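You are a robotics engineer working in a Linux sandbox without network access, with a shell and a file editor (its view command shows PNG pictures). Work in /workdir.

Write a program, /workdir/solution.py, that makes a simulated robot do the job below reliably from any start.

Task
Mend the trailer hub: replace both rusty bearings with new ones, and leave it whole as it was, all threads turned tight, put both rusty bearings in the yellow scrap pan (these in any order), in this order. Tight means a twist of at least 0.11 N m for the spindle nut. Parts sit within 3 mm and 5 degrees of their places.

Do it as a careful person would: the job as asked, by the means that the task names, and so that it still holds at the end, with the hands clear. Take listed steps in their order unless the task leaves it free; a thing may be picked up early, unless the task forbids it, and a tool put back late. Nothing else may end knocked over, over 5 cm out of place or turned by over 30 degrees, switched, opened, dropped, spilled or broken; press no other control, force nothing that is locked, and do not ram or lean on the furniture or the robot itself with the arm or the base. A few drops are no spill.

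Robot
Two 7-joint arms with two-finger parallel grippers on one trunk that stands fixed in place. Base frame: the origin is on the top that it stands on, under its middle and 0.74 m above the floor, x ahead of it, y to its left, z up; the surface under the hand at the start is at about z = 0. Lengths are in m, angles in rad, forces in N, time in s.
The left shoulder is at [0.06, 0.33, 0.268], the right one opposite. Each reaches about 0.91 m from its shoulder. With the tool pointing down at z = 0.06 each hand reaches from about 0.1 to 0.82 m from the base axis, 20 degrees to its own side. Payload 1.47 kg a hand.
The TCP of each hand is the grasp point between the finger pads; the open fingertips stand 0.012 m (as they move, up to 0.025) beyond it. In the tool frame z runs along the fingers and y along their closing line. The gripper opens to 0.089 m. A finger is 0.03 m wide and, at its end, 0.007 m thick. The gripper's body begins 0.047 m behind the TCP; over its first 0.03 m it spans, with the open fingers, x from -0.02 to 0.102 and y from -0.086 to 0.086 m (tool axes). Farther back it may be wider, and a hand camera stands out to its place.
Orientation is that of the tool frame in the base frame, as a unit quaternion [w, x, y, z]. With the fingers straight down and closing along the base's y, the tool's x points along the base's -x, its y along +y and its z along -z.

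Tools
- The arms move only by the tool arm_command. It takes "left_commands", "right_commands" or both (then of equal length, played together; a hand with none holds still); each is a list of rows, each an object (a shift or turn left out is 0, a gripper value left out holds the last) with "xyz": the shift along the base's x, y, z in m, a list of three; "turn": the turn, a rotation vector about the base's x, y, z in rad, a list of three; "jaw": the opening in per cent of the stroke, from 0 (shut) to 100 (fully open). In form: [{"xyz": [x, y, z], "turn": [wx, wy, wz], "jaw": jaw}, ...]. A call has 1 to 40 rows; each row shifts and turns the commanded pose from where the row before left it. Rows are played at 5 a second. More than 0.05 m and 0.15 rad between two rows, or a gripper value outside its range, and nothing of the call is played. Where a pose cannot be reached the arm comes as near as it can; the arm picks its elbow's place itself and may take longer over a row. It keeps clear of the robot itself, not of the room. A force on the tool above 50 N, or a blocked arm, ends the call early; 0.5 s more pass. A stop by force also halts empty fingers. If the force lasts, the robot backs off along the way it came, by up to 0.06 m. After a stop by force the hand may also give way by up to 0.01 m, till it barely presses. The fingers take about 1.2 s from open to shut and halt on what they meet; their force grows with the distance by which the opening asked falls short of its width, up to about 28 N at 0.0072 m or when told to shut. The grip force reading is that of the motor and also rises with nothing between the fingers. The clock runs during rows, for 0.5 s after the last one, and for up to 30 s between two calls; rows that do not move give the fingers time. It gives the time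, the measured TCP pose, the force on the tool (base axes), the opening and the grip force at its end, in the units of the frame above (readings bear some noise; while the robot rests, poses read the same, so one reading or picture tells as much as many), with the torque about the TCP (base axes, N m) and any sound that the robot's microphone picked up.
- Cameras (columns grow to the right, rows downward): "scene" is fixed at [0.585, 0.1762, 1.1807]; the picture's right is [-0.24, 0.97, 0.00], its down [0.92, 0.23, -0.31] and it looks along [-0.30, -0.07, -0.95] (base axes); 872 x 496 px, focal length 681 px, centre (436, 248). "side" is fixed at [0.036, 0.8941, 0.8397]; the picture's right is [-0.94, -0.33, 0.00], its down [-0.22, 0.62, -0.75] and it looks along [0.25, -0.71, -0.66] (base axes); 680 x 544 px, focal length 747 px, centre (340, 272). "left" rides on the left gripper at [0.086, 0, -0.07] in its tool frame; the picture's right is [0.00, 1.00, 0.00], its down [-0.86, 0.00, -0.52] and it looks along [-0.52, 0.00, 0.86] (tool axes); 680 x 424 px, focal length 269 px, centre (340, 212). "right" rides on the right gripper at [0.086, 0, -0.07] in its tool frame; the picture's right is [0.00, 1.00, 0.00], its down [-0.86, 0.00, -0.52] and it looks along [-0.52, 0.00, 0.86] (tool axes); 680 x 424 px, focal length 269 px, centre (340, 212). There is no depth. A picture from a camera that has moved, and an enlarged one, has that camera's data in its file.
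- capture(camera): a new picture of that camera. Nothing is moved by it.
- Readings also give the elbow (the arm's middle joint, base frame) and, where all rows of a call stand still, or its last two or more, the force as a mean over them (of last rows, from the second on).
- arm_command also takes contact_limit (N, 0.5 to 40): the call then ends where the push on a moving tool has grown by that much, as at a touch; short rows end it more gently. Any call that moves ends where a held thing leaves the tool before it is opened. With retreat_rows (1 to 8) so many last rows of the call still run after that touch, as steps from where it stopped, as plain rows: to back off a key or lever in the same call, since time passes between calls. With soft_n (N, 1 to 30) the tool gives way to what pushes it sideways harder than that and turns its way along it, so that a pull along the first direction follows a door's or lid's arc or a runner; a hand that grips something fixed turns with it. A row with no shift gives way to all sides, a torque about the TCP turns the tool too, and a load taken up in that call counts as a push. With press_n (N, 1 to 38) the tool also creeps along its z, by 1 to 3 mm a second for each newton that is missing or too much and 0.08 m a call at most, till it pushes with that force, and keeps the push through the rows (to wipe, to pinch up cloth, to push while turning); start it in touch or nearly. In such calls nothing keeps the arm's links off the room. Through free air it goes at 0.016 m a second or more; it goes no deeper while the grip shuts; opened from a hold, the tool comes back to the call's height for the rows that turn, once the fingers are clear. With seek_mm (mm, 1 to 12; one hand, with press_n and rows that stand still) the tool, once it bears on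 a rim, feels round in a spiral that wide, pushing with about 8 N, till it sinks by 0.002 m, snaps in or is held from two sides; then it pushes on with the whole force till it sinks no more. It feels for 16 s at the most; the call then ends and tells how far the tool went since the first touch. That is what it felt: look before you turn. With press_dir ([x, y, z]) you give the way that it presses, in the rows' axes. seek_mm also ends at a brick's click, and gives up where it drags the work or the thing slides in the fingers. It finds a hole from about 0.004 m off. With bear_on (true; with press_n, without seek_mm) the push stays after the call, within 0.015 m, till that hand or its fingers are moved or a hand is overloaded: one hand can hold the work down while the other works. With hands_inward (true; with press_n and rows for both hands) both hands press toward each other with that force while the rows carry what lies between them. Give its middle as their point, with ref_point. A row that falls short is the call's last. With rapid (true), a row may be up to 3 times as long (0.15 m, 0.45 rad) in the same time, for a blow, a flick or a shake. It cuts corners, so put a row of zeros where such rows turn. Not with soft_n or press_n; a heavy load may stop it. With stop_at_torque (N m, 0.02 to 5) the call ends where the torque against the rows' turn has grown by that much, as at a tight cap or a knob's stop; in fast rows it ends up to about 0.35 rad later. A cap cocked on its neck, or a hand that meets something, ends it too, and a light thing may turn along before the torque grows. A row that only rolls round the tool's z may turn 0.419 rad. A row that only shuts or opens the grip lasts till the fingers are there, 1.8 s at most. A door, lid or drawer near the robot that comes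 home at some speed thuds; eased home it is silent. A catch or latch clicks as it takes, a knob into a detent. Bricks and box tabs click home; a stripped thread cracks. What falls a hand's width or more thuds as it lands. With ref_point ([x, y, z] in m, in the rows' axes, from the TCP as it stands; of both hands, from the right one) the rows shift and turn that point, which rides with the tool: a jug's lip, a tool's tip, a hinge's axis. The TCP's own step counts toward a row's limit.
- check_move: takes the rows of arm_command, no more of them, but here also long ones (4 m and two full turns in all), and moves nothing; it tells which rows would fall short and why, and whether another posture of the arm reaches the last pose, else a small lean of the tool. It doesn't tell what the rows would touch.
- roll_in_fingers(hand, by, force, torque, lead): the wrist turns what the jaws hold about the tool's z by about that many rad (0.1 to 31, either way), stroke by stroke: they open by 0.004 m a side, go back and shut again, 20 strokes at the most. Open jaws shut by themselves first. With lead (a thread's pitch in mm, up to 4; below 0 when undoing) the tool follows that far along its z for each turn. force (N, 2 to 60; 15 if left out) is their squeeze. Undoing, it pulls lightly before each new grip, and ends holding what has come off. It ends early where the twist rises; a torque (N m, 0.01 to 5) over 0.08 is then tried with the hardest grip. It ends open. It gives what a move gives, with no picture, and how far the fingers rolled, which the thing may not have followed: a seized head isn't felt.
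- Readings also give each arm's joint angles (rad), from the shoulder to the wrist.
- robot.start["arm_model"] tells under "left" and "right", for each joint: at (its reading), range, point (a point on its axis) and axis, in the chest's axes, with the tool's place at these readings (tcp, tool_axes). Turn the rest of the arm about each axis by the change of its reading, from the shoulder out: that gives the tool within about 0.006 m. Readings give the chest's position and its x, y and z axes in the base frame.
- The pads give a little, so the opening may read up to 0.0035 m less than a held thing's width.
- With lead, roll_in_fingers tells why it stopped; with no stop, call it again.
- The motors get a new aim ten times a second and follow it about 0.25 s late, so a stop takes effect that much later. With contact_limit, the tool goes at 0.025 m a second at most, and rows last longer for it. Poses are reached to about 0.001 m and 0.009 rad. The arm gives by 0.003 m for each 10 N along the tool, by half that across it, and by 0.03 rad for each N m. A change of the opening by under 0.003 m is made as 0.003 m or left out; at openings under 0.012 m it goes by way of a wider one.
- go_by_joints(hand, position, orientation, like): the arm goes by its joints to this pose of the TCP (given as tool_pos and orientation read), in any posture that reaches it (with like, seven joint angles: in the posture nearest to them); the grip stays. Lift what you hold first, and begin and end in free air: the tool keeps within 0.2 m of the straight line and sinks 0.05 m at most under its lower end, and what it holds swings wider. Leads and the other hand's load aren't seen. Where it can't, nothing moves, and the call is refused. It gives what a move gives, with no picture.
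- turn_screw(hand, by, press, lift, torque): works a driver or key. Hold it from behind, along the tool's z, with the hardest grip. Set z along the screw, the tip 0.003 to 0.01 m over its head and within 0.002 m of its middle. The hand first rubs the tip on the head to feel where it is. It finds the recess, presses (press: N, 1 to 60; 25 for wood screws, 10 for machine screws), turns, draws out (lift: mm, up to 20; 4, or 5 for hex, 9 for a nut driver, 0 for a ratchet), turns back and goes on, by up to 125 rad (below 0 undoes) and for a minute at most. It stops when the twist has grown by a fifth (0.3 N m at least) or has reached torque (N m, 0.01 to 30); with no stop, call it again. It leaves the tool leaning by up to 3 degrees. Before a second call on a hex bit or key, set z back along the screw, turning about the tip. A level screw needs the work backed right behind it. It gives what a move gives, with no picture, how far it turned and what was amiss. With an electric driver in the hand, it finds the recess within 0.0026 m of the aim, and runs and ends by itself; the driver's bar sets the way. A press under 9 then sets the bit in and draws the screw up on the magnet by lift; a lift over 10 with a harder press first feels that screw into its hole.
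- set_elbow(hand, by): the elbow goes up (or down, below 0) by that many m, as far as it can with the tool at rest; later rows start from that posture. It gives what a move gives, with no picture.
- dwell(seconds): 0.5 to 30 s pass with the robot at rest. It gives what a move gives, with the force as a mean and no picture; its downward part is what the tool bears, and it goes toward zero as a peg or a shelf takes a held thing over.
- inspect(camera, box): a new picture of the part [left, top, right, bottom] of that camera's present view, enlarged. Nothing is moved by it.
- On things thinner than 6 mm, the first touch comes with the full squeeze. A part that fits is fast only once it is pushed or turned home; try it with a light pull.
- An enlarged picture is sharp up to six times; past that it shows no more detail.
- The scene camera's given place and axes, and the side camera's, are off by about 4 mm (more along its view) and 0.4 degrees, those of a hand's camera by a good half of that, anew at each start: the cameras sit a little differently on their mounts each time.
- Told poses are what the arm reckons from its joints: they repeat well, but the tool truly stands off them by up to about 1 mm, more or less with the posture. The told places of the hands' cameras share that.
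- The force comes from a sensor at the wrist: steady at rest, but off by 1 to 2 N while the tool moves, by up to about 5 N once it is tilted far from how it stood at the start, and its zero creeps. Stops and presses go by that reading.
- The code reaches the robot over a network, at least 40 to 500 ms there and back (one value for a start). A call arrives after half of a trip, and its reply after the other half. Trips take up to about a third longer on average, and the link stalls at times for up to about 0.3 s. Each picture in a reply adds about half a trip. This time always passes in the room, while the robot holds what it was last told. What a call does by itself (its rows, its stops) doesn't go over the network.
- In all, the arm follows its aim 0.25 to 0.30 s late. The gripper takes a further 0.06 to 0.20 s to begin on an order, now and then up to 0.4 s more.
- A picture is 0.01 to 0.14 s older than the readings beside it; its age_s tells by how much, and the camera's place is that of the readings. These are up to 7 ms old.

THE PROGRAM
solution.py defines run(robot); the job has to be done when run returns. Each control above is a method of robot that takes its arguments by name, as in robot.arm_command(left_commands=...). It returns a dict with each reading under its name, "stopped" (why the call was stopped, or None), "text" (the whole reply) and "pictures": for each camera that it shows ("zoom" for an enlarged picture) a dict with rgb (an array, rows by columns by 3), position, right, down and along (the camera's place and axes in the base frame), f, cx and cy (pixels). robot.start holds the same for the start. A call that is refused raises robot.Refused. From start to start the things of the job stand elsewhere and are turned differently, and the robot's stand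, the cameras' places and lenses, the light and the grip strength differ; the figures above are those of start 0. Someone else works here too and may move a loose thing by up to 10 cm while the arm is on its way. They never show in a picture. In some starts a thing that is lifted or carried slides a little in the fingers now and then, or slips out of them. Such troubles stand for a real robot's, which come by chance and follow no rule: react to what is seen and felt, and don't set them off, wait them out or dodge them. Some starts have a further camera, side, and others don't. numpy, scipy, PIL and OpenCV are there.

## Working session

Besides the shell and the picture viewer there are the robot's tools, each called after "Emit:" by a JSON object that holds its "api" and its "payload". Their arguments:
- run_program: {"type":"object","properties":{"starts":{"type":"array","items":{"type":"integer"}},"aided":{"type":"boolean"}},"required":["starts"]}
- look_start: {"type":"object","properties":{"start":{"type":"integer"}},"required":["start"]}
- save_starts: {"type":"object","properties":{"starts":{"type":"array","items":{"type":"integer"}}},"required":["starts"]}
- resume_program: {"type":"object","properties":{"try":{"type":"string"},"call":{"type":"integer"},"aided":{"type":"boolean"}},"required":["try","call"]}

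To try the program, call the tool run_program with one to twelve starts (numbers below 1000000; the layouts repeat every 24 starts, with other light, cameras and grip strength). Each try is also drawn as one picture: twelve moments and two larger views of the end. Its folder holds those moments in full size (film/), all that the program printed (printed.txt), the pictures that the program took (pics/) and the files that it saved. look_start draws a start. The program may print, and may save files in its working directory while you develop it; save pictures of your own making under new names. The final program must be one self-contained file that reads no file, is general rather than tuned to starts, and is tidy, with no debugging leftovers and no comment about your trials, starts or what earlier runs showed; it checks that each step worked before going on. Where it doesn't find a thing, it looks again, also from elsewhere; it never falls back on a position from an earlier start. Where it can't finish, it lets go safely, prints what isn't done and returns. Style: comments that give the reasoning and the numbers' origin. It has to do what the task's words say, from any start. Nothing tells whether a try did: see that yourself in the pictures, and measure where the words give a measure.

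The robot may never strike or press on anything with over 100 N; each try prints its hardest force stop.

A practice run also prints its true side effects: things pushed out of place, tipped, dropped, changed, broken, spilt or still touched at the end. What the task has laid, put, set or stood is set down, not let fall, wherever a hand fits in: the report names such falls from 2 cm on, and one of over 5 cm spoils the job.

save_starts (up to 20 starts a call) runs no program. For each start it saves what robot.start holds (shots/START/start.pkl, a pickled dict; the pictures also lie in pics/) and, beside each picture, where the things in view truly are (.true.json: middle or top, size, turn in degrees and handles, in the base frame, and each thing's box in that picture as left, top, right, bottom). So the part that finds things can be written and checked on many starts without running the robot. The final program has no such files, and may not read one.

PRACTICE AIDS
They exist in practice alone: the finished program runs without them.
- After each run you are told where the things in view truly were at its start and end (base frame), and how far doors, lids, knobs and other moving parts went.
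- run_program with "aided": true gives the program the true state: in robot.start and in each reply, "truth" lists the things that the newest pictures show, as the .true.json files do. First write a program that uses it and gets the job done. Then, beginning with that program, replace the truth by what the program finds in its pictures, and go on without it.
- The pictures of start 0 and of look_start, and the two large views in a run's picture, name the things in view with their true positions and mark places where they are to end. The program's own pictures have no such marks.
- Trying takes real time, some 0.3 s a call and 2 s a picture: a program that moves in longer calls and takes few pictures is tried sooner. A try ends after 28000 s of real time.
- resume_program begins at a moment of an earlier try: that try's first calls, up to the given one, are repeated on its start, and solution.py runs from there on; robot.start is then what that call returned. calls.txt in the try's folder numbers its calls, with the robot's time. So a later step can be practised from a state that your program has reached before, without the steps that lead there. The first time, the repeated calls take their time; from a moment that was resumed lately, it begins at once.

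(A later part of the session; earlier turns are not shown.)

```bash
cd /workdir; cat dev/p8_job.py
```

```text
# ---------------------------------------------------------------- handling parts

class Handler(Surveyor):
    """Picks parts up and puts them down."""

    def any_grips(self, part):
        """Options for gripping a loose part: best a deep grip from which it can be stood upright on the table."""
        options = []
        corners = np.array([(x, 0, tip_reach(part.width)) for x in (-15 * MM, 15 * MM)])
        outline = thinned(part.shape.surface, 600)
        for lean, along, back in itertools.product((0, -0.6, -0.4, 0.4, 0.6, 0.78), (0, -6, 6, -11, 11, -20, 20),
                                                   (12, 9, 6, 3, 1.3, -3, -8)):
            for tool in part.grips(part.pose, lean, along, back):
                hold = tool.inverse() @ part.pose
                if part.bite(hold) > 3.5 * MM:
                    final_lean, tilt = part.uprighting(hold)
                    up = tool_axes(0, final_lean)[2]
                    drop = max((hold.to_world(outline) @ up).min() - (corners @ up).min() + 1 * MM, 0)
                    options.append((3 * tilt + 0.08 * (12 - back) + 0.04 * abs(along) + 300 * drop, tool))
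        return options

    def room_test(self, part, margin=4 * MM):
        """A test of whether the hand has room to come in around a part, with a margin beside and 1 mm under it."""
        bench = self.bench
        own = [SPINDLE, *bench.stack] if part in bench.stack else []   # the grips on the spindle fit by design
        around, shut, wide = bench.relief(margin, part, *own), hand_points(part.width), hand_points(part.opening)
        return lambda tool: around.gap(tool.to_world(shut)) > 1 * MM and all(
            around.gap(tool.to_world(wide) - back * tool.axis) > 1 * MM for back in (0, 0.012, 0.03))

    def hovering(self, tool, part):
        """A pose drawn back until the hand is 8 mm above a part: along the fingers, or along the spindle."""
        top, way = part.pose.to_world(part.shape.surface)[:, 2].max(), UP if part in self.bench.stack else tool.axis
        return tool.moved(way / way[2] * (top + 8 * MM - tool.to_world(hand_points(part.opening))[:, 2].min()))

    def slides_over(self, tool, part):
        """Whether the hand comes in around a part and shuts with nothing but its pads touching it."""
        def gap(width, places):
            return part.shape.distance(part.pose.to_local(hand_points(width) @ tool.R.T + places[:, None])).min()

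        way = np.linspace(tool.p, self.hovering(tool, part).p, 8)
        return gap(part.width + 5 * MM, way[:1]) > 0 and gap(part.opening, way) > 1 * MM

    def take(self, part, arms, options, margin=4 * MM):
        """Grip a part in the best of the ways given, and tell by which arm; None if there is no room or reach."""
        def failed(tool):
            return sum(np.linalg.norm(tool.p - miss.p) / 0.02 + np.linalg.norm(tool.R[:, 1] - miss.R[:, 1]) < 0.6
                       for miss in part.misses)

        has_room = self.room_test(part, margin)
        choice = self.choose(arms, [(cost + 2 * failed(tool), tool) for cost, tool in options],
                             lambda tool: has_room(tool) and self.slides_over(tool, part))
        if choice is None:
            return None
        arm, tool = choice
        hold = tool.inverse() @ part.pose
        part.misses.append(tool)
        self.go(arm, self.hovering(tool, part).raised(15 * MM))
        arm.set_jaws(part.opening)
        if part in self.bench.loose:
            self.confirm(arm, part)
            tool = part.pose @ hold.inverse()
        self.come_to(arm, self.hovering(tool, part))
        if arm.shift(tool.p - arm.pose.p, 3 * MM, contact_limit=6):
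            arm.shift(self.hovering(tool, part).p - arm.pose.p, 5 * MM)
            raise Trouble(f"the fingers met something beside the {part.name}")
        self.shut_on(arm, part)
        if part in self.bench.loose:
            self.bench.forget(part)
        return arm

    def pick_up(self, part, margins):
        """Grip a loose part as it lies, with either hand, and with the widest of some margins (mm) that allows it."""
        options = self.any_grips(part)
        return next(filter(None, (self.take(part, self.arms, options, margin * MM) for margin in margins)), None)

    def come_to(self, arm, goal):
        """The last few centimetres to a pose, guarded."""
        if arm.play(rows_through([arm.pose, goal], 5 * MM) + STILL, contact_limit=8):
            raise Trouble(f"the {arm.name} hand met something")
        arm.settle(goal)

    def shut_on(self, arm, part):
        """Shut the fingers, and let the hand follow if the part is not quite between them."""
        arm.zero = arm.rest()
        arm.set_jaws(0)
        arm.rest()
        # The pads give by up to 3.5 mm, and the nut is 4.6 mm wider over its corners.
        if not -4.5 * MM < arm.width - part.width < 5 * MM:
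            arm.set_jaws(part.opening)
            raise Trouble(f"the fingers did not shut on the {part.name}")
        arm.ease(arm.zero, (1, 1, 0))
        arm.held, arm.hold = part, arm.pose.inverse() @ part.pose
        arm.hold.p[1] = 0

    def let_go(self, arm):
        part, arm.held = arm.held, None
        arm.set_jaws(part.opening)
        rise = self.hovering(arm.pose, part).p[2] + 15 * MM - arm.pose.p[2]
        if arm.shift(rise * UP, 5 * MM, contact_limit=8):
            raise Trouble(f"the fingers catch on the {part.name}")

    def set_down(self, arm, places, wanted=lambda pose: True):
        """Stand the held part on the best of some places (cost, point) by touch, and see that it stays there."""
        part = arm.held
        lean, tilt = part.uprighting(arm.hold)
        lowest = (arm.cloud() @ tool_axes(0, lean)[2]).min()
        options = []
        for (cost, point), yaw in itertools.product(places, heading(arm.pose) + np.arange(12) * np.pi / 6):
            R = tool_axes(yaw, lean)
            tool = Pose(np.r_[(point - R @ arm.hold.p)[:2], point[2] - lowest], R)
            options.append((cost + np.linalg.norm(tool.p - arm.pose.p) + 0.1 * abs(wrap(yaw - heading(arm.pose))), tool))

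        def standing(tool):
            load = tool @ arm.hold
            return level_pose(np.r_[load.p[:2], tool.p[2] + lowest - part.shape.foot], part.right_way_up(load).yaw)

        has_room = self.room_test(part)
        choice = self.choose([arm], options, lambda tool: has_room(tool.raised(1.1 * MM)) and wanted(standing(tool)))
        if choice is None:
            raise Trouble(f"there is no room to put the {part.name} down")
        tool = choice[1]
        self.go(arm, tool.raised(15 * MM))
        zero = arm.rest()
        # A part that comes down on its edge turns in the fingers, and so lets them sink farther.
        if not arm.sink(tool.p[2] - 10 * MM - tilt * part.shape.radius, zero) or arm.pose.p[2] > tool.p[2] + 12 * MM:
            raise Trouble(f"the {part.name} does not come to stand where it should")
        arm.ease(zero + 1.5 * UP)
        standing_pose = standing(Pose(np.r_[arm.pose.p[:2], tool.p[2]], arm.pose.R))
        self.bench.found(part, standing_pose if tilt < 0.1 else arm.load, self.bench.loose)
        self.let_go(arm)
        if tilt < 0.1:
            self.confirm(arm, part)
        else:
            self.search(part)

    def parking_places(self, part, taker):
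        """Places on the board as (cost, point), best where the taker reaches them easily.

        The hub body needs much room, so its place is kept free while it is still on the spindle.
        """
        reserved = [(point, HUB.radius) for hub in self.bench.stack if hub.shape is HUB and hub is not part
                    for _, point in self.parking_places(hub, self.fitter)[:1]]
        places = [(cost + taker.strain(Pose(point, tool_axes(taker.unwound(point))))
                   + np.linalg.norm(point - self.bench.stand.p), point)
                  for cost, point in self.bench.parking_places(part, reserved)]
        return sorted(places, key=lambda place: place[0])

    def lay_aside(self, arm, taker, style):
        """Park the held part on the board, where another arm, or the same, can later take it in a given style."""
        part = arm.held
        has_room = self.room_test(part)
        self.set_down(arm, self.parking_places(part, taker), lambda pose: any(
            taker.strain(tool) < 2 and has_room(tool) for tool in part.grips(pose, *style)))

    def fetch(self, part, arm, style):
        """Get a loose part into a hand in a given style; one that lies askew or out of reach is first parked anew."""
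        if part not in self.bench.loose:
            self.search(part)
        for _ in range(4):
            easy = [(0, tool) for tool in part.grips(part.pose, *style) if arm.strain(tool) < 2.5]
            if part.pose.tilt < 0.01 and self.take(part, [arm], easy):
                return
            helper = self.pick_up(part, (4, 2, 0))
            if helper is None:
                raise Trouble(f"no hand gets at the {part.name}")
            self.lay_aside(helper, arm, style)
        raise Trouble(f"the {part.name} does not come to lie flat")

    def check_hold(self, arm):
        """Measure how the part sits in the fingers: it can slide along the pads, but stays midway between them."""
        part, pose = arm.held, arm.load
        view = arm.look(pose.p, 2.4 * part.shape.radius + 0.012)
        slides, aside = np.arange(-10, 11) * MM, np.arange(-2, 3) * MM
        shifts = np.array(list(itertools.product(slides, aside, slides))) @ arm.pose.R.T
        pose = pose.moved(shifts[np.argmax(scan(view, part.shape, pose, shifts, 0.6 * MM))])
        pose = fit([view], part.shape, pose, part.spread(2 * MM, 2 * MM, 0), windows=(1.2, 0.8, 0.4, 0.2), axes=pose.R)
        score = match([view], part.shape, pose)
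        log("HOLD", part.name, ((arm.pose.inverse() @ pose).p - arm.hold.p) * 1000, round(score, 2), "tilt", round(turn_of(fit([view], part.shape, pose, part.spread(2 * MM, 2 * MM, 0.1), windows=(.8, .4, .2), axes=pose.R).R @ pose.R.T) @ arm.pose.R[:, 1], 3), "at", pose.p * 1000)  #DBG
        spy(self.robot, arm.name)  #DBG
        if score < 0.25:
            raise Trouble(f"the {part.name} has turned in the fingers")
        arm.hold = arm.pose.inverse() @ pose


# ---------------------------------------------------------------- the job

PITCH = 2 * MM / (2 * np.pi)    # the nut's travel per radian
TRIES = 6                       # for each step of the job


class Mechanic(Handler):
    """Strips the hub, builds it up with the new bearings, and scraps the old ones."""

    def __init__(self, robot):
        super().__init__(robot)
        self.old_stack = hub_parts("rusty")
        self.new_stack = [new if new.shape is BEARING else old for old, new in zip(self.old_stack, hub_parts("new"))]
        self.rusty = [part for part in self.old_stack if part.shape is BEARING]

    def steps(self):
        """The job in its order, as (what is to be done, how)."""
        yield "finding the hub, the board and the pan", lambda: self.survey(self.old_stack)
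        for part in self.new_stack:
            if part.shape is BEARING:
                yield f"finding the {part.name}", functools.partial(self.search, part)
        yield "noting how the table looks", self.remember
        for part in reversed(self.old_stack):
            yield f"taking the {part.name} off", functools.partial(self.strip, part)
        for part in self.new_stack:
            yield f"fitting the {part.name}", functools.partial(self.mount, part)
        for part in self.rusty:
            yield f"putting the {part.name} in the pan", functools.partial(self.scrap, part)
        yield "a last look at the pan, with the hands drawn back", self.finish

    def next_taker(self, part):
        """Which arm will take a parked part next, and in which style."""
        if part in self.rusty:
            return self.nearest_arm(self.bench.fixtures[PAN].p), (0, 0, 6)
        return self.fitter, part.grip

    def take_on_spindle(self, part):
        if not self.take(part, [self.fitter], [(0, tool) for tool in part.grips(part.pose, *part.grip)]):
            raise Trouble(f"the hand does not get at the {part.name}")

    def clear_stand(self):
        """Park what has fallen onto the stand, as far as a hand gets at it for now."""
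        for part in filter(self.bench.on_stand, list(self.bench.loose)):
            helper = self.pick_up(part, (4, 2))
            if helper:
                self.lay_aside(helper, *self.next_taker(part))

    def strip(self, part):
        bench = self.bench
        if part not in bench.loose:
            self.locate_stand(part)
        if part in bench.lost:
            self.search(part)
        if part in bench.stack:
            self.take_off(self.fitter, part)
        self.clear_stand()

    def take_off(self, arm, part):
        self.take_on_spindle(part)
        if part.shape is CAP:
            self.pull_cap(arm)
        if part.shape is NUT:
            self.unscrew(arm)
        self.lift_off(arm)
        if part.shape is CAP:
            # The told poses err by up to 1 mm as the wrist rolls, and so does the calibration. What the fingers
            # hold is truly midway between them, which sets the camera right along their closing line.
            self.check_hold(arm)
            arm.mount.error[0] -= arm.hold.p[1]
            arm.hold.p[1] = 0
        self.lay_aside(arm, *self.next_taker(part))

    def lift_off(self, arm):
        """Draw the held part straight up off the spindle, giving way sideways where it rubs."""
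        part, start = arm.held, arm.pose.p[2]
        for _ in range(5):
            # The limit leaves room for the heaviest part's weight, the hub body's 4 N.
            if not arm.shift((SPINDLE.top + 8 * MM - part.shape.foot - arm.load.p[2]) * UP, 4 * MM, contact_limit=10):
                self.bench.forget(part)
                return
            arm.rest()
            arm.ease(arm.zero, (1, 1, 0))
        arm.sink(start, arm.zero)
        raise Trouble(f"the {part.name} sticks on the spindle")

    def pull_cap(self, arm):
        """Pull in short steps, so that the force grows by some 4 N at a time, until the cap gives."""
        start = arm.pose.p[2]
        for _ in range(16):
            pull = (arm.zero - arm.probe(-1.5 * MM))[2]
            log("PULL", round(pull, 1), round((arm.pose.p[2] - start) * 1000, 1))  #DBG
            if pull < 3 and arm.pose.p[2] - start > 4 * MM:
                return
            if pull > 44:
                break
        raise Trouble("the dust cap does not come off")

    def regrip_nut(self, arm, nut, winding, firmly):
        """Take the nut's flats anew with the last joint near an angle, firmly or with 1.5 mm of play like a spanner.

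        A firm grip that is 1 mm off the axis drags the stand as it turns, so the free run is made with play.
        """
        def line_up():
            tool = min(nut.grips(nut.pose, *nut.grip), key=lambda tool: abs(arm.winding(tool) - winding))
            arm.play(roll_rows(arm.winding(tool) - arm.winding(arm.pose), 0.35) + STILL)
            arm.settle(tool)

        arm.held = None
        arm.set_jaws(nut.opening)
        line_up()
        if firmly:
            self.measure_stand(arm.look(nut.pose.p, 0.07))
            line_up()
            self.shut_on(arm, nut)
        else:
            arm.set_jaws(nut.width + 1.5 * MM)

    def turn_nut(self, arm, nut, angle, step, limit):
        """Turn the nut, above 0 to undo it, following its thread; tell whether a torque over the limit stopped it."""
        before = arm.winding(arm.pose)
        stopped = arm.play(roll_rows(angle, step, PITCH * angle) + STILL * 3, stop_at_torque=limit)
        turned = arm.winding(arm.pose) - before
        if arm.held:
            arm.ease(arm.zero, (1, 1, 0))
        else:
            turned -= np.clip(turned, -0.17, 0.17)   # the play lets the nut lag by some 10 degrees
        height = np.clip(nut.pose.p[2] + PITCH * turned, nut.seat, nut.seat + nut.lead_in)
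        nut.pose = level_pose(np.r_[nut.pose.p[:2], height], nut.pose.yaw + turned)
        log("TURNED", round(turned, 2), round(height * 1000, 1), stopped, arm.force - arm.zero, arm.torque[2])  #DBG
        return stopped

    def on_thread(self, arm):
        """Try the firmly held nut with a light pull: 3 mm make some 6 N on its thread, and else lift it."""
        pull = (arm.zero - arm.probe(-3 * MM))[2]
        log("ON THREAD?", pull)  #DBG
        if pull > 2.5:
            arm.ease(arm.zero)
        return pull > 2.5

    def unscrew(self, arm):
        nut = arm.held
        if nut.pose.p[2] < nut.seat + 2 * MM and self.turn_nut(arm, nut, np.pi / 3, 0.1, 1.0):
            raise Trouble("the spindle nut does not break loose")
        # The thread is four turns long, which makes nine strokes.
        for _ in range(16):
            if nut.pose.p[2] > nut.seat + nut.lead_in - 0.3 * MM:
                if not arm.held:
                    self.regrip_nut(arm, nut, 0.0, firmly=True)
                if not self.on_thread(arm):
                    return
            self.regrip_nut(arm, nut, -np.pi / 2, firmly=False)
            self.turn_nut(arm, nut, np.pi, 0.25, 0.3)
        raise Trouble("the spindle nut does not come off its thread")

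    def start_thread(self, arm, nut):
        """Turn the nut by a third of a turn, gripped firmly and lightly pressed, until it holds against a pull."""
        for _ in range(5):
            for _ in range(2):
                self.turn_nut(arm, nut, -np.pi / 3, 0.1, 0.12)
            arm.ease(arm.zero)
            if self.on_thread(arm):
                return
            arm.sink(arm.pose.p[2] - 8 * MM, arm.zero)
            self.regrip_nut(arm, nut, np.pi / 3, firmly=True)
            arm.probe(1.5 * MM)
        raise Trouble("the spindle nut does not take its thread")

    def screw_on(self, arm):
        """Run the nut down with play, and turn it home slowly with a firm grip."""
        nut, firmly = arm.held, False
        if nut.pose.p[2] > nut.seat + nut.lead_in - 2 * MM:
            self.start_thread(arm, nut)
        for _ in range(30):
            self.regrip_nut(arm, nut, np.pi / 6 if firmly else np.pi / 2, firmly)
            if not firmly:
                firmly = self.turn_nut(arm, nut, -np.pi, 0.15, 0.08) or nut.pose.p[2] < nut.seat + 0.1 * MM
            elif self.turn_nut(arm, nut, -np.pi / 3, 0.025, 0.12) and self.tighten(arm, nut):
                return
            else:
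                firmly = nut.pose.p[2] < nut.seat + 1.2 * MM
        raise Trouble("the spindle nut does not come tight")

    def tighten(self, arm, nut):
        """Creep up to a twist of 0.2 N m, read at rest: safely over the 0.11 asked, and about what the nut had."""
        for _ in range(12):
            arm.play(roll_rows(-0.015, 0.02) + STILL * 3)
            log("TIGHTEN", arm.torque[2], arm.force - arm.zero, round(heading(arm.pose), 3))  #DBG
            if arm.torque[2] > 0.2:
                return True
        return False

    def press_cap(self, arm, cap):
        """Press the cap home with the shut fingertips, 5 N at a time, until it snaps. In a grip it slides at 15 N."""
        touch = cap.pose.p + (CAP.top + tip_reach(0)) * UP
        self.go(arm, Pose(touch + 15 * MM * UP, tool_axes(arm.unwound(touch))))
        arm.set_jaws(0)
        zero = arm.rest()
        arm.sink(touch[2] - 6 * MM, zero)
        for _ in range(20):
            log("PRESS", arm.force - zero, round((arm.pose.p[2] - tip_reach(0) - CAP.top - cap.seat) * 1000, 1), arm.snapped)  #DBG
            if arm.snapped or arm.force[2] - zero[2] > 44:    # at 50 N the robot stops
                break
            arm.play([{"xyz": [*((arm.force - zero) * arm.GIVE)[:2], -1.5 * MM]}] + STILL * 3)
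        arm.shift(30 * MM * UP)
        arm.set_jaws(cap.opening)
        if not arm.snapped:
            raise Trouble("the dust cap does not snap home")

    def put_on(self, arm):
        """Carry the held part over the spindle and line it up, the hub body turned as it was."""
        bench, part = self.bench, arm.held
        above = bench.stand.p + (SPINDLE.top + (7 if part.shape is CAP else 0) * MM - part.shape.foot) * UP
        turns = np.arange(0, 2 * np.pi - 0.01, np.pi / 2 if part.shape is HUB else np.pi / 12)
        yaws = (bench.fixtures[PLATE].yaw if part.shape is HUB else arm.load.yaw) + turns
        options = [(float(part.shape is HUB and by > 0), level_pose(above + 15 * MM * UP, yaw) @ arm.hold.inverse())
                   for by, yaw in zip(turns, yaws)]
        relief, cloud = bench.relief(4 * MM, SPINDLE, *bench.stack), arm.cloud()
        sinking = above[2] + 15 * MM - part.seat
        choice = self.choose([arm], options, lambda tool: relief.gap(tool.to_world(cloud)) > sinking)
        if choice is None:
            raise Trouble("the hand does not get over the spindle")
        self.go(*choice)
        self.check_hold(arm)
        if part.grip[0]:
            # A leaning wrist stands a little differently off its told pose, so the spindle is measured anew.
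            view, held = arm.look(bench.stand.p + 0.135 * UP, 0.085), [(part.shape, arm.load)]
            pose = fit([view], bench.assembly(), bench.stand, [1 * MM, 1 * MM, 0.3 * MM, 0.003, 0.003, 0], held)
            above[:2] = pose.to_world(0.14 * UP)[:2]
        self.come_to(arm, level_pose(above + 4 * MM * UP, arm.load.yaw) @ arm.hold.inverse())

    def insert(self, arm):
        """Let the held part down the spindle until it bears, which it has to do at its seat or its lead-in."""
        bench, part = self.bench, arm.held
        height, arm.zero = part.seat + part.lead_in, arm.rest()
        bears = arm.sink(arm.pose.p[2] - arm.load.p[2] + height - 4 * MM, arm.zero)
        log("SANK", part.name, bears, round((arm.load.p[2] - part.seat) * 1000, 1))  #DBG
        if not bears or arm.load.p[2] > height + 1.5 * MM:
            self.lift_off(arm)
            raise Trouble(f"the {part.name} does not go down to its seat")
        bench.found(part, level_pose(bench.stand.p + height * UP, arm.load.yaw), bench.stack)

    def mount(self, part):
        bench, arm = self.bench, self.fitter
        self.locate_stand(part)
        if part not in bench.stack:
            self.fetch(part, arm, part.grip)
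            arm.snapped = False
            self.put_on(arm)
            self.insert(arm)
        elif part.shape is NUT:
            self.take_on_spindle(part)
        if part.shape is NUT:
            self.screw_on(arm)
        if arm.held:
            arm.ease(arm.zero + 1.5 * UP)
            self.let_go(arm)
        if part.shape is CAP:
            self.press_cap(arm, part)
        self.locate_stand(part)
        if part not in bench.stack or part.pose.p[2] > part.seat + 1.6 * MM:
            raise Trouble(f"the {part.name} does not show on its seat")

    def scrap(self, part):
        bench = self.bench
        arm, style = self.next_taker(part)
        if not self.sees_pan(arm):
            self.find_fixtures(PAN)
            if not self.sees_pan(arm):
                raise Trouble("the pan is not where it seemed to be")
        if bench.in_pan(part):
            self.confirm(self.look_at(part.pose.p, 0.1, [arm])[0], part)
            return
        self.fetch(part, arm, style)
        if not self.sees_pan(arm):
            raise Trouble("the pan has been moved")
        self.set_down(arm, bench.pan_places())

    def finish(self):
        self.review()
        for part in self.rusty:
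            if not self.bench.in_pan(part):
                self.scrap(part)
        self.park(*self.arms)

    def recover(self, trouble):
        """Bring both hands to rest, open and empty, with whatever they held put down, and see what has moved."""
        bench = self.bench
        for arm in self.arms:
            part = arm.held
            if part is None:
                continue
            if isinstance(trouble, Slipped):
                part.pose, arm.held = arm.load, None
                bench.lose(part)
                arm.set_jaws(part.opening)
                spy(self.robot, "scene")  #DBG
            elif part in bench.stack:
                self.let_go(arm)
            else:
                bench.blocked.append(arm.pose.p)
                self.lay_aside(arm, *self.next_taker(part))
                self.search(part)
        self.review()

    def withdraw(self):
        """Leave off safely: park what a hand holds, or else lower it where it is, and draw the hands back."""
        with contextlib.suppress(Trouble, self.robot.Refused):
            self.recover(None)
        for arm in self.arms:
            with contextlib.suppress(Trouble, self.robot.Refused):
                if arm.held:
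                    arm.sink(0.0, arm.rest())
                    self.let_go(arm)
            arm.held = None
            with contextlib.suppress(Trouble, self.robot.Refused):
                self.park(arm)

    def attempt(self, step):
        """Run a step, each of which starts from whatever state it finds, until it works; the last trouble is raised."""
        trouble = None
        for _ in range(TRIES):
            try:
                if trouble:
                    self.recover(trouble)
                return step()
            except (Trouble, self.robot.Refused) as caught:
                trouble = caught
                print(f"Trouble: {trouble}.")
                log("TROUBLE", trouble)  #DBG
                spy(self.robot, "scene")  #DBG
        raise Stuck(trouble)


def run(robot):
    mechanic = Mechanic(robot)
    steps = list(mechanic.steps())
    for index, (name, step) in enumerate(steps):
        try:
            log("STEP", name)  #DBG
            mechanic.attempt(step)
            spy(robot, "scene")  #DBG
        except Stuck as reason:
            mechanic.withdraw()
            print(f"Giving up: {reason}.")
            print("Not done:", "; ".join(name for name, _ in steps[index:]))
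            return
    print("The hub is mended and both rusty bearings are in the pan.")
```

```bash
cd /workdir; cat dev/p6_bench.py dev/p7_look.py
```

```text
# ---------------------------------------------------------------- what stands where

class Part:
    """A piece of the hub.

    width: across its gripped faces. seat: the height of its middle on the spindle. lead_in: how far above
    its seat it first bears, when it is put on. All in mm.
    grip: how the fingers hold it on the spindle, as grips takes it.
    period: the turn about its axis after which it looks the same, 0 if it is round.
    """

    def __init__(self, name, shape, width, seat, grip, lead_in=0, period=0.0, reversible=True):
        self.name, self.shape, self.grip, self.period, self.reversible = name, shape, grip, period, reversible
        self.width, self.seat, self.lead_in = width * MM, seat * MM, lead_in * MM
        self.opening = self.width + 15 * MM
        self.pose = None
        self.misses = []    # the tool poses in which a hand has failed to get it since it was last found

    @property
    def body(self):
        return self.shape, self.pose

    def spread(self, across, up, tilt):
        """How far a pose may be off, along and about the part's own axes, as fit takes it."""
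        return [across, across, up, tilt, tilt, 0.1 if self.period else 0]

    def right_way_up(self, pose):
        return pose @ Pose(R=turn([np.pi, 0, 0])) if self.reversible and pose.axis[2] < 0 else pose

    def closing_lines(self, pose):
        """The lines, up to 32 degrees off the level, along which the pads meet the part's sides."""
        angles = np.arange(0, 2 * np.pi - 0.01, self.period or np.pi / 12)
        lines = [pose.R @ [-np.sin(angle), np.cos(angle), 0] for angle in angles]
        if abs(pose.axis[2]) < 0.995:
            lines += [unit(np.cross(side * UP, pose.axis)) for side in (-1, 1)]
        return [line for line in lines if abs(line[2]) < 0.53]

    def grips(self, pose, lean, along, back):
        """Tools around the part, whose middle is along mm beside that of the pads and back mm behind their tips."""
        downs = [(line, unit(line[2] * line - UP)) for line in self.closing_lines(pose)]
        axes = [np.column_stack([np.cross(line, down), line, down]) @ turn([0, lean, 0]) for line, down in downs]
        return [Pose(pose.p - R @ [along * MM, 0, tip_reach(self.width) - back * MM], R) for R in axes]

    def bite(self, hold):
        """How far the part's wall reaches in between the pads."""
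        _, low, high = max(self.shape.walls, key=lambda wall: wall[2] - wall[1])
        x, _, z = hold.to_world(np.linspace(low, high, 9)[:, None] * UP).T
        return np.minimum(15 * MM - np.abs(x), tip_reach(self.width) - z).max()

    def uprighting(self, hold):
        """The tool's lean that stands the held part up as far as the wrist allows, and the tilt that is left."""
        lean = np.arctan2(hold.axis[0], -hold.axis[2])
        lean = 0.2 + wrap(lean - 0.2, np.pi if self.reversible else 2 * np.pi)
        return np.clip(lean, -0.4, 0.8), abs(lean - np.clip(lean, -0.4, 0.8))


def hub_parts(kind):
    """The hub's parts from the lowest up, with "rusty" or "new" bearings.

    The fingertips stop 1.5 mm or more above what the part sits on. The spindle stands too high over the inner
    bearing for the palm, so that one is held with the corners of the pads and the hand leant aside by 45 degrees.
    """
    return [Part(f"{kind} inner bearing", BEARING, 41, 76, (0.78, -8, 3)),
            Part("spacer", SPACER, 32, 102, (0, 0, 3)),
            Part("hub body", HUB, 58.7, 100, (0, 0, 2), period=np.pi / 2, reversible=False),
            Part(f"{kind} outer bearing", BEARING, 41, 128, (0, 0, -1.5)),
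            Part("washer", WASHER, 36, 140, (0, 0, 1.3)),
            Part("spindle nut", NUT, 30, 151, (0, 0, 5), lead_in=8, period=np.pi / 3),
            Part("dust cap", CAP, 58.7, 144, (0, 0, 10), lead_in=3, reversible=False)]


class Bench:
    """What the robot knows of the table."""

    def __init__(self):
        self.fixtures = {}    # the poses of PLATE, BOARD, PAN and LEAFLET; the spindle stands on the plate's middle
        self.stack = []       # the parts on the spindle, from the lowest up
        self.loose = []       # the parts that lie around
        self.lost = []        # the parts that have to be looked for; any other is in a hand
        self.blocked = []     # places where a step went wrong, and something unknown may lie

    @property
    def stand(self):
        return Pose(self.fixtures[PLATE].p * [1, 1, 0])

    def move_stand(self, point):
        for pose in [self.fixtures[PLATE]] + [part.pose for part in self.stack]:
            pose.p[:2] = point[:2]

    def move_pan(self, pose):
        for part in filter(self.in_pan, self.loose):
            part.pose = pose @ self.fixtures[PAN].inverse() @ part.pose
        self.fixtures[PAN] = pose

    def assembly(self):
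        return Group([(SPINDLE, Pose())] + [(part.shape, self.stand.inverse() @ part.pose) for part in self.stack])

    def bodies(self, *without):
        """All (shape, pose) bodies, but for the parts and fixtures named."""
        spindle = [(SPINDLE, self.stand)] if PLATE in self.fixtures and SPINDLE not in without else []
        return (spindle + [(shape, pose) for shape, pose in self.fixtures.items() if shape not in without]
                + [part.body for part in self.stack + self.loose if part not in without])

    def relief(self, margin, *without):
        """The relief with a margin around everything, and up to 15 mm more around the leaflet, seen from afar only."""
        relief = Relief(self.bodies(LEAFLET, *without), margin)
        if LEAFLET in self.fixtures:
            leaflet = Relief([(LEAFLET, self.fixtures[LEAFLET])], margin + min(4 * margin, 15 * MM))
            relief.heights = np.maximum(relief.heights, leaflet.heights)
        return relief

    def ground(self):
        """What a falling part can come to lie on."""
        return Relief(self.bodies(LEAFLET))

    def tallest(self):
        """How high any part may stand on the board, a lost one on its edge; the pan is lower."""
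        return max([0.04] + [part.pose.p[2] + part.shape.top for part in self.loose]
                   + [MAT.high[2] + 2 * part.shape.radius for part in self.lost])

    def forget(self, part):
        for parts in (self.stack, self.loose, self.lost):
            if part in parts:
                parts.remove(part)

    def lose(self, part):
        self.forget(part)
        self.lost.append(part)

    def found(self, part, pose, among):
        self.forget(part)
        part.pose, part.misses = pose, []
        among.append(part)

    def parking_places(self, part, reserved=()):
        """Places on the board where a part stands level with room for the fingers, as (cost, point).

        reserved: circles (point, radius) to keep free.
        """
        footing = part.shape.profile[part.shape.profile[:, 1] == part.shape.foot, 0].max() + 6 * MM
        local = square_grid(0.34, 0.02)
        on_mat = MAT.covers(local, -footing)
        level = on_mat | PLANK.covers(local, -footing - 8 * MM) & ~MAT.covers(local, footing)
        local[:, 2] = np.where(on_mat, MAT.high[2], PLANK.high[2])
        points = self.fixtures[BOARD].to_world(local[level])
        room = Relief(self.bodies(part, BOARD)).room(points)
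        for point, radius in [*reserved, *[(point, 0.06) for point in self.blocked]]:
            room = np.minimum(room, np.linalg.norm((points - point)[:, :2], axis=1) - radius)
        # An open finger takes 20 mm beside the part; the rest is to spare. The mat is farthest from the board's edges.
        costs = 100 * np.maximum(0.03 + part.shape.radius - room, 0) + 0.5 * ~on_mat[level]
        return [(cost, p) for cost, p, r in zip(costs, points, room) if r > part.shape.radius + 0.012]

    def pan_places(self):
        """Two places side by side in the pan, as (cost, point), less any that is taken."""
        points = self.fixtures[PAN].to_world([(0, y, PAN_FLOOR.high[2]) for y in (-0.03, 0.03)])
        return [(0, p) for p in points if all(np.linalg.norm(p - part.pose.p) > 0.047 for part in self.loose)]

    def on_stand(self, part):
        return PLATE.covers(self.fixtures[PLATE].to_local(part.pose.p), part.shape.radius)

    def in_pan(self, part):
        return part in self.loose and PAN_FLOOR.covers(self.fixtures[PAN].to_local(part.pose.p))


# ---------------------------------------------------------------- moving about and looking

# The hands stay out of these boxes (low, high): all that lies beyond the table's far edge, and the space over its
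# far left, where a wall cabinet juts out from 0.5 m up.
FURNITURE = [((0.72, -2, -1), (2, 2, 2)), ((0.55, 0.25, 0.46), (2, 0.65, 2))]


class Surveyor:
    """Moves the arms, one at a time, and keeps the bench up to date by looking."""

    def __init__(self, robot):
        self.robot, self.bench = robot, Bench()
        self.arms = [Arm(robot, "left"), Arm(robot, "right")]
        self.scene = View(robot.start["pictures"]["scene"], Mount(4 * MM, 0.007))
        self.fitter = None    # the arm that works on the hub
        self.before = None    # a picture from before the work, and the parts' bodies in it

    def route(self, arm, goal):
        """Poses to a goal: straight up, in one hump over whatever is in the way, and straight down.

        Any loose part may have been moved, so the hump clears the tallest of them everywhere.
        """
        relief, cloud, poses = self.bench.relief(15 * MM), arm.cloud(), arm.path(goal)
        relief.heights = np.maximum(relief.heights, self.bench.tallest())
        clearance = (20 if arm.held else 30) * MM
        least = [pose.p[2] + max(clearance - relief.gap(pose.to_world(cloud)), 0) for pose in poses]
        least = maximum_filter1d(least, 3)
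        heights = np.minimum(np.maximum.accumulate(least), np.maximum.accumulate(least[::-1])[::-1])
        return [pose.raised(z - pose.p[2]) for pose, z in zip(poses, heights)] + [goal]

    def travel(self, arm, goal):
        """Follow the route, halting at its corners, which the lagging arm would cut, and feeling the way down."""
        poses = self.route(arm, goal)
        rows = rows_through([arm.pose, poses[0]], 15 * MM) + STILL + rows_through(poses[:-1], 25 * MM) + STILL
        stopped = arm.play(rows)
        if not stopped and poses[-2].p[2] > goal.p[2] + 1 * MM:
            if goal.tilt < np.pi - 0.5 and goal.p[2] < 0.12:
                arm.lift_elbow(0.42)    # a leaning hand's forearm would else lie level, as low as the spindle's tip
            stopped = arm.shift(goal.p - arm.pose.p, contact_limit=8)
        if stopped:
            raise Trouble(f"the {arm.name} hand met something on its way")

    def may_go(self, arm, goal):
        poses, cloud = self.route(arm, goal), thinned(arm.cloud(), 1500)
        points = np.vstack([pose.to_world(cloud) for pose in poses])
        return all(box_distance(points, *box).min() > 0 for box in FURNITURE) and arm.can_follow(poses)

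    def park(self, *arms):
        """Take arms out to their sides, clear of the work and of the fixed camera's view, in their plain posture."""
        for arm in arms:
            rest = Pose([0.38, 0.6 * arm.side, 0.4], tool_axes(np.pi))
            if np.linalg.norm(arm.pose.p - rest.p) > 0.02:
                with contextlib.suppress(OutOfReach):
                    self.travel(arm, rest)
            if arm.contorted or np.linalg.norm(arm.pose.p - rest.p) > 0.02:
                # By its joints the hand swings up to 0.2 m wide, so that is done beside the table, with room all round.
                beside = Pose([0.1, 0.68 * arm.side, 0.4], tool_axes(-1.7 * arm.side))
                with contextlib.suppress(OutOfReach):
                    self.travel(arm, beside)
                arm.go_by_joints(beside)
                self.travel(arm, rest)

    def make_ready(self, arm):
        """Park the other arm, and straighten this one if it is empty."""
        self.park(*[other for other in self.arms if other is not arm])
        if arm.contorted and not arm.held:
            self.park(arm)

    def go(self, arm, goal):
        self.make_ready(arm)
        self.travel(arm, goal)

    def nearest_arm(self, point):
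        return min(self.arms, key=lambda arm: np.linalg.norm(point[:2] - arm.foot))

    def choose(self, arms, options, fits=lambda tool: True):
        """The (arm, tool) that costs least, among options (cost, tool) that fit and are in reach; None if none is."""
        ranked = []
        for arm in arms:
            # Changing arms takes a while, so one that is parked has to be clearly the better one.
            parked = abs(arm.pose.p[1]) > 0.55 and arm.pose.p[2] > 0.35
            costed = sorted(((cost + arm.strain(tool) + 0.5 * parked, tool) for cost, tool in options),
                            key=lambda option: option[0])
            fitting = list(itertools.islice((option for option in costed if fits(option[1])), 30))
            # Neighbours in the ranking are much alike, so after the best few only every fourth is tried.
            ranked += [(fitting[0][0], arm, fitting[:3] + fitting[5::4])] if fitting else []
        for _, arm, fitting in sorted(ranked, key=lambda entry: entry[0]):
            self.make_ready(arm)
            for cost, tool in fitting:
                if self.may_go(arm, tool):
                    log("  CHOSE", arm.name, tool.p, "yaw", round(heading(tool), 2), "tilt", round(np.pi - tool.tilt, 2), "cost", round(cost, 2))  #DBG
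                    return arm, tool
        return None

    def look_at(self, point, size, arms, distance=0.08, besides=None):
        """Bring a hand's camera to a point and take a picture, as (arm, view); besides is a view to differ from."""
        relief, cloud, bodies = self.bench.relief(15 * MM), hand_points(Arm.STROKE), self.bench.bodies()
        options = []
        # The camera looks in under the hand, so in a tight spot the hand can stand back by some 50 mm.
        for yaw, lean, back in itertools.product(np.arange(12) * np.pi / 6, (0, 0.4, -0.3), (0, 0.05)):
            tool = Pose(point + tool_axes(yaw, lean) @ [back, 0, -distance - back / 2], tool_axes(yaw, lean))
            lift = max(30 * MM - relief.gap(tool.to_world(cloud)), 0)
            eye = tool.raised(lift).to_world(Arm.EYE)
            hidden = not unhidden(point[None] + 12 * MM * UP, eye, bodies)[0]
            if besides is None or unit(eye - point) @ unit(besides.camera().p - point) < np.cos(0.65):
                options.append((20 * lift + 10 * back + 3 * hidden, tool.raised(lift)))
        choice = self.choose(arms, options)
        if choice is None:
            raise OutOfReach("no hand gets a view of a place")
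        self.go(*choice)
        return choice[0], choice[0].look(point, size)

    def overviews(self):
        """Sets of wide pictures of the table, each set from other places."""
        for x, y, z in ((0.40, 0.22, 0.42), (0.34, 0.08, 0.45), (0.42, 0.36, 0.45)):
            views = []
            for arm in self.arms:
                self.go(arm, Pose([x, y * arm.side, z], tool_axes(np.pi, 0.25)))
                views.append(arm.look())
            yield views
            yield [self.scene_view()]

    def find_fixtures(self, *wanted):
        """Find fixtures anywhere on the table, to some 7 mm. Only the leaflet may be missing."""
        capped = Group([(PLATE, Pose()), (SPINDLE, Pose()), (HUB, Pose(0.1 * UP)), (CAP, Pose(0.144 * UP))])
        signs = {PLATE: (capped, RED, ring_edge(0.02, 0.169)[:, :3], 0.03, np.arange(0, np.pi, 0.17)),
                 PAN: (PAN, YELLOW, PAN_FLOOR.surface, 0.03, np.arange(0, np.pi, 0.17)),
                 BOARD: (BOARD, DARK, MAT.surface, 0.06, np.arange(0, np.pi, 0.035)),
                 LEAFLET: (LEAFLET, PALE, LEAFLET.surface, 0.12, np.arange(-1, 1, 0.07))}
        missing = list(wanted)
        for views in self.overviews():
            for fixture in list(missing):
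                pose = find_fixture(views, *signs[fixture])
                if pose is not None:
                    log("FIXTURE", [k for k, v in globals().items() if v is fixture][0], pose.p, round(pose.yaw, 3))  #DBG
                    if fixture is PAN and PAN in self.bench.fixtures:
                        self.bench.move_pan(pose)
                    self.bench.fixtures[fixture] = pose
                    missing.remove(fixture)
            if not missing:
                return
        if missing != [LEAFLET]:
            raise Trouble("the stand, the board or the pan is not to be seen")

    def calibrate(self, arm, shape, pose, point, size):
        """Find how a hand's camera truly sits, and with it a shape's pose, by looking at the shape from three sides."""
        views = []
        for yaw in arm.unwound(point) + np.array([-1.5, 0, 1.5]):
            tool = Pose(point + 0.08 * UP, tool_axes(yaw))
            self.go(arm, tool.raised(max(30 * MM - self.bench.relief(15 * MM).gap(tool.to_world(arm.cloud())), 0)))
            views.append(arm.look(point, size))
        pose = best_shift(views, shape, pose, 20 * MM, slack=2.5 * MM)
        before = arm.mount.error, arm.mount.covariance
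        pose = fit(views, shape, pose, [5 * MM, 5 * MM, 0.3 * MM, 0.002, 0.002, 0.1],
                   windows=(4, 2.5, 1.5, 0.8, 0.4, 0.2), calibrate=True)
        log("CALIBRATED", arm.name, pose.p * 1000, round(pose.yaw, 3), arm.mount.error * 1000, match(views, shape, pose, slack=0.5 * MM))  #DBG
        if match(views, shape, pose, slack=0.5 * MM) < 0.2:
            arm.mount.error, arm.mount.covariance = before
            raise Trouble(f"the {arm.name} camera does not show what the wide pictures showed")
        return pose

    def survey(self, parts):
        """Find the stand, the board, the pan and the leaflet, and calibrate both hands' cameras."""
        bench = self.bench
        self.park(*self.arms)
        self.find_fixtures(PLATE, BOARD, PAN, LEAFLET)
        if bench.fixtures[BOARD].to_local(bench.stand.p)[1] < 0:
            bench.fixtures[BOARD] = bench.fixtures[BOARD].moved(by=np.pi * UP)
        for part in parts:
            part.pose = level_pose(bench.stand.p + part.seat * UP, bench.fixtures[PLATE].yaw)
        bench.stack = list(parts)
        self.fitter = self.nearest_arm(bench.stand.p)
        for arm in sorted(self.arms, key=lambda arm: arm is self.fitter):
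            if arm is self.fitter:
                pose = self.calibrate(arm, bench.assembly(), bench.stand, bench.stand.p + 0.135 * UP, 0.11)
                bench.move_stand(pose.p)
            else:
                board = bench.fixtures[BOARD]
                pose = self.calibrate(arm, BOARD, board, board.to_world([0, MAT.low[1], MAT.high[2]]), np.inf)
                bench.fixtures[BOARD] = level_pose(pose.p * [1, 1, 0], pose.yaw)

    def locate_stand(self, part):
        """Look at the stand from above, and whether a part is on the spindle: a lost one may have dropped there."""
        bench, arm = self.bench, self.fitter
        top = max([SPINDLE.top] + [fitted.pose.p[2] + fitted.shape.top for fitted in bench.stack])
        if part in bench.lost:
            top += part.shape.top - part.shape.foot
        self.go(arm, Pose(bench.stand.p + (top + 0.045) * UP, tool_axes(arm.unwound(bench.stand.p))))
        view = arm.look(bench.stand.p + 0.125 * UP, 0.1)
        if part in bench.lost:
            self.check_seat(view, part)
        try:
            self.measure_stand(view)
        finally:
            if part in bench.stack[-1:]:
                self.check_seat(view, part)

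    def check_seat(self, view, part):
        """Count a part as on the spindle or as lost. Its outline is much like that of the next, so it must hide that."""
        bench = self.bench
        bench.lose(part)
        score, pose = seating(view, part, bench.stand, bench.bodies())
        log("ON SPINDLE?", part.name, round(score, 2), round(shows_through(view, (part.shape, pose), bench.assembly(), bench.stand), 2), round(pose.p[2] * 1000, 1))  #DBG
        if score > max(0.3, 3 * shows_through(view, (part.shape, pose), bench.assembly(), bench.stand)):
            bench.found(part, pose, bench.stack)

    def measure_stand(self, view):
        """Measure where the spindle is, as the stand slides under some 5 N, and how the parts sit on it."""
        bench = self.bench
        bench.move_stand(best_shift([view], bench.assembly(), bench.stand, 10 * MM).p)
        for _ in range(2):
            pose = fit([view], bench.assembly(), bench.stand, [2 * MM, 2 * MM, 0.3 * MM, 0.003, 0.003, 0])
            bench.move_stand(pose.to_world(0.14 * UP))
            for part in bench.stack:
                if part.period or part.lead_in:
                    score, pose = seating(view, part, bench.stand, bench.bodies(part))
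                    part.pose = pose if score > 0.25 else part.pose
        log("STAND", bench.stand.p[:2] * 1000, round(match([view], bench.assembly(), bench.stand), 2), [(p.name, round(p.pose.p[2] * 1000, 1), round(p.pose.yaw, 2), round(match([view], *p.body, bench.bodies(p), 0.5 * MM), 2)) for p in bench.stack[-1:]])  #DBG
        if match([view], bench.assembly(), bench.stand) < 0.15:
            raise Trouble("the spindle does not look as it should")

    def sees_pan(self, arm):
        """Look whether the pan is within 15 mm of where it was, and if so measure its pose."""
        pan = self.bench.fixtures[PAN]
        view = self.look_at(pan.p, 0.22, [arm], 0.07 if arm.held else 0.14)[1]
        others = [(arm.held.shape, arm.load)] if arm.held else []
        pose = best_shift([view], PAN, pan, 15 * MM, others, 1.5 * MM)
        pose = fit([view], PAN, pose, [3 * MM, 3 * MM, 0, 0, 0, 0.1], others, windows=(3, 1.5, 0.8))
        log("PAN", pose.p * 1000, round(pose.yaw, 3), match([view], PAN, pose, others, 1 * MM))  #DBG
        if match([view], PAN, pose, others, 1 * MM) < 0.3:
            return False
        self.bench.move_pan(pose)
        return True

    def scene_view(self, point=None, size=np.inf):
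        """A picture from the fixed camera with the arms out of the way, enlarged as a hand's is."""
        self.park(*self.arms)
        if point is None:
            return View(self.robot.capture(camera="scene")["pictures"]["scene"], self.scene.mount)
        reply = self.robot.inspect(camera="scene", box=self.scene.box_around(point, size))
        return View(reply["pictures"]["zoom"], self.scene.mount)

    def remember(self):
        bench = self.bench
        self.before = self.scene_view(), [(part.shape, part.pose.moved()) for part in bench.stack + bench.loose]

    def review(self):
        """Check by the fixed camera, which is off by up to 15 mm, that no loose part has been moved."""
        bench, moved = self.bench, []
        for part in bench.loose:
            view = self.scene_view(part.pose.p, 0.2)
            pose = best_shift([view], part.shape, part.pose, 20 * MM, slack=1 * MM)
            log("REVIEW", part.name, (pose.p - part.pose.p) * 1000, round(match([view], part.shape, pose, slack=0.8 * MM), 2))  #DBG
            if match([view], part.shape, pose, slack=0.8 * MM) < 0.3:
                moved.append(part)
        for part in moved:
            bench.lose(part)
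        for part in moved:
            self.search(part)
        bench.blocked.clear()

    def confirm(self, arm, part):
        """Look from where the hand is whether a loose part lies where it should, and correct its pose."""
        view, others = arm.look(part.pose.p, 2 * part.shape.radius + 0.03), self.bench.bodies(part)
        pose = best_shift([view], part.shape, part.pose, 10 * MM, others)
        pose = fit([view], part.shape, pose, [2 * MM, 2 * MM, 0.3 * MM, 0, 0, 0.1 if part.period else 0], others)
        score = match([view], part.shape, pose, others, 0.5 * MM)
        log("CONFIRM", part.name, pose.p * 1000, (pose.p - part.pose.p) * 1000, round(score, 2))  #DBG
        if score < 0.3:
            self.bench.lose(part)
            raise Trouble(f"the {part.name} is not where it was")
        part.pose = pose

    def examine(self, part, point):
        """Look at a place from two sides, and tell whether a part lies there; if so it is known from then on."""
        bench, size, distance = self.bench, 2 * part.shape.radius + 0.06, part.shape.radius + 0.06
        views = [self.look_at(point, size, self.arms, distance)[1]]
        views.append(self.look_at(point, size, self.arms, distance, besides=views[0])[1])
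        score, pose = closest_match(views, part, point, bench.bodies())
        pose = part.right_way_up(pose)
        rust = np.mean([view.share_of(RED, pose.to_world(ring_edge(17 * MM, 9 * MM)[:, :3])) for view in views])
        log("EXAMINED", part.name, point * 1000, pose.p * 1000, "tilt", round(pose.tilt, 3), "score", round(score, 2), "rust", round(rust, 2))  #DBG
        if score < 0.3 or any(np.linalg.norm(pose.p - other.pose.p) < 0.02 for other in bench.loose):
            return False
        if part.shape is BEARING and (rust > 0.3) != part.name.startswith("rusty"):
            return False
        bench.found(part, levelled(part, pose, bench.ground()), bench.loose)
        return True

    def leads(self, part):
        """Points where a part may lie: under its last place, where the table has changed, and where it seems to show.

        For the last, ever farther tiles of the table are searched. The fixed camera is quick, so the hands' cameras,
        which also see what is hidden from it, lag by one tile.
        """
        bench = self.bench
        last = (part.pose or bench.fixtures[BOARD]).p * [1, 1, 0]
        if self.before:
            under = bench.ground().under(last + square_grid(part.shape.radius / 2, 2 * MM)).max()
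            yield last + (under + (0 if under > 0.1 else part.shape.top)) * UP    # on the spindle it hangs askew
            known = self.before[1] + bench.bodies(*bench.fixtures)
            points = newcomers(self.before[0], self.scene_view(), known, part.shape.radius)
            log("  NEWCOMERS", np.array(points) * 1000)  #DBG
            yield from sorted(points, key=lambda point: np.linalg.norm(point - last))[:4]
        tiles = [tile for tile in last + square_grid(1.2, 0.24) if box_distance(tile[:2], *TABLE) < 0.1]
        looks = sorted(itertools.product(tiles, (False, True)),
                       key=lambda look: np.linalg.norm(look[0] - last) + 0.3 * look[1])
        for tile, by_hand in looks:
            tile = np.r_[np.clip(tile[:2], TABLE[0] + 0.12, TABLE[1] - 0.12), 0.02]
            try:
                view = self.look_at(tile, 0.32, self.arms, 0.25)[1] if by_hand else self.scene_view(tile, 0.32)
            except OutOfReach:
                continue
            for score, pose in sightings(view, part, tile, bench.ground(), bench.bodies(BOARD, PLATE, PAN)):
                if score > 0.25: log("  SIGHTING", part.name, by_hand, pose.p * 1000, round(pose.tilt, 2), round(score, 2))  #DBG
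                if score > (0.3 if by_hand else 0.38):
                    yield pose.p

    def search(self, part):
        """Find a part that is not where it was, or has not been seen yet."""
        self.bench.lose(part)
        known = [other.pose.p for other in self.bench.loose]
        for point in self.leads(part):
            if all(np.linalg.norm(point - other) > 0.015 for other in known):
                with contextlib.suppress(OutOfReach):
                    if self.examine(part, point):
                        return
                known.append(point)
        raise Trouble(f"the {part.name} is not to be found")
```

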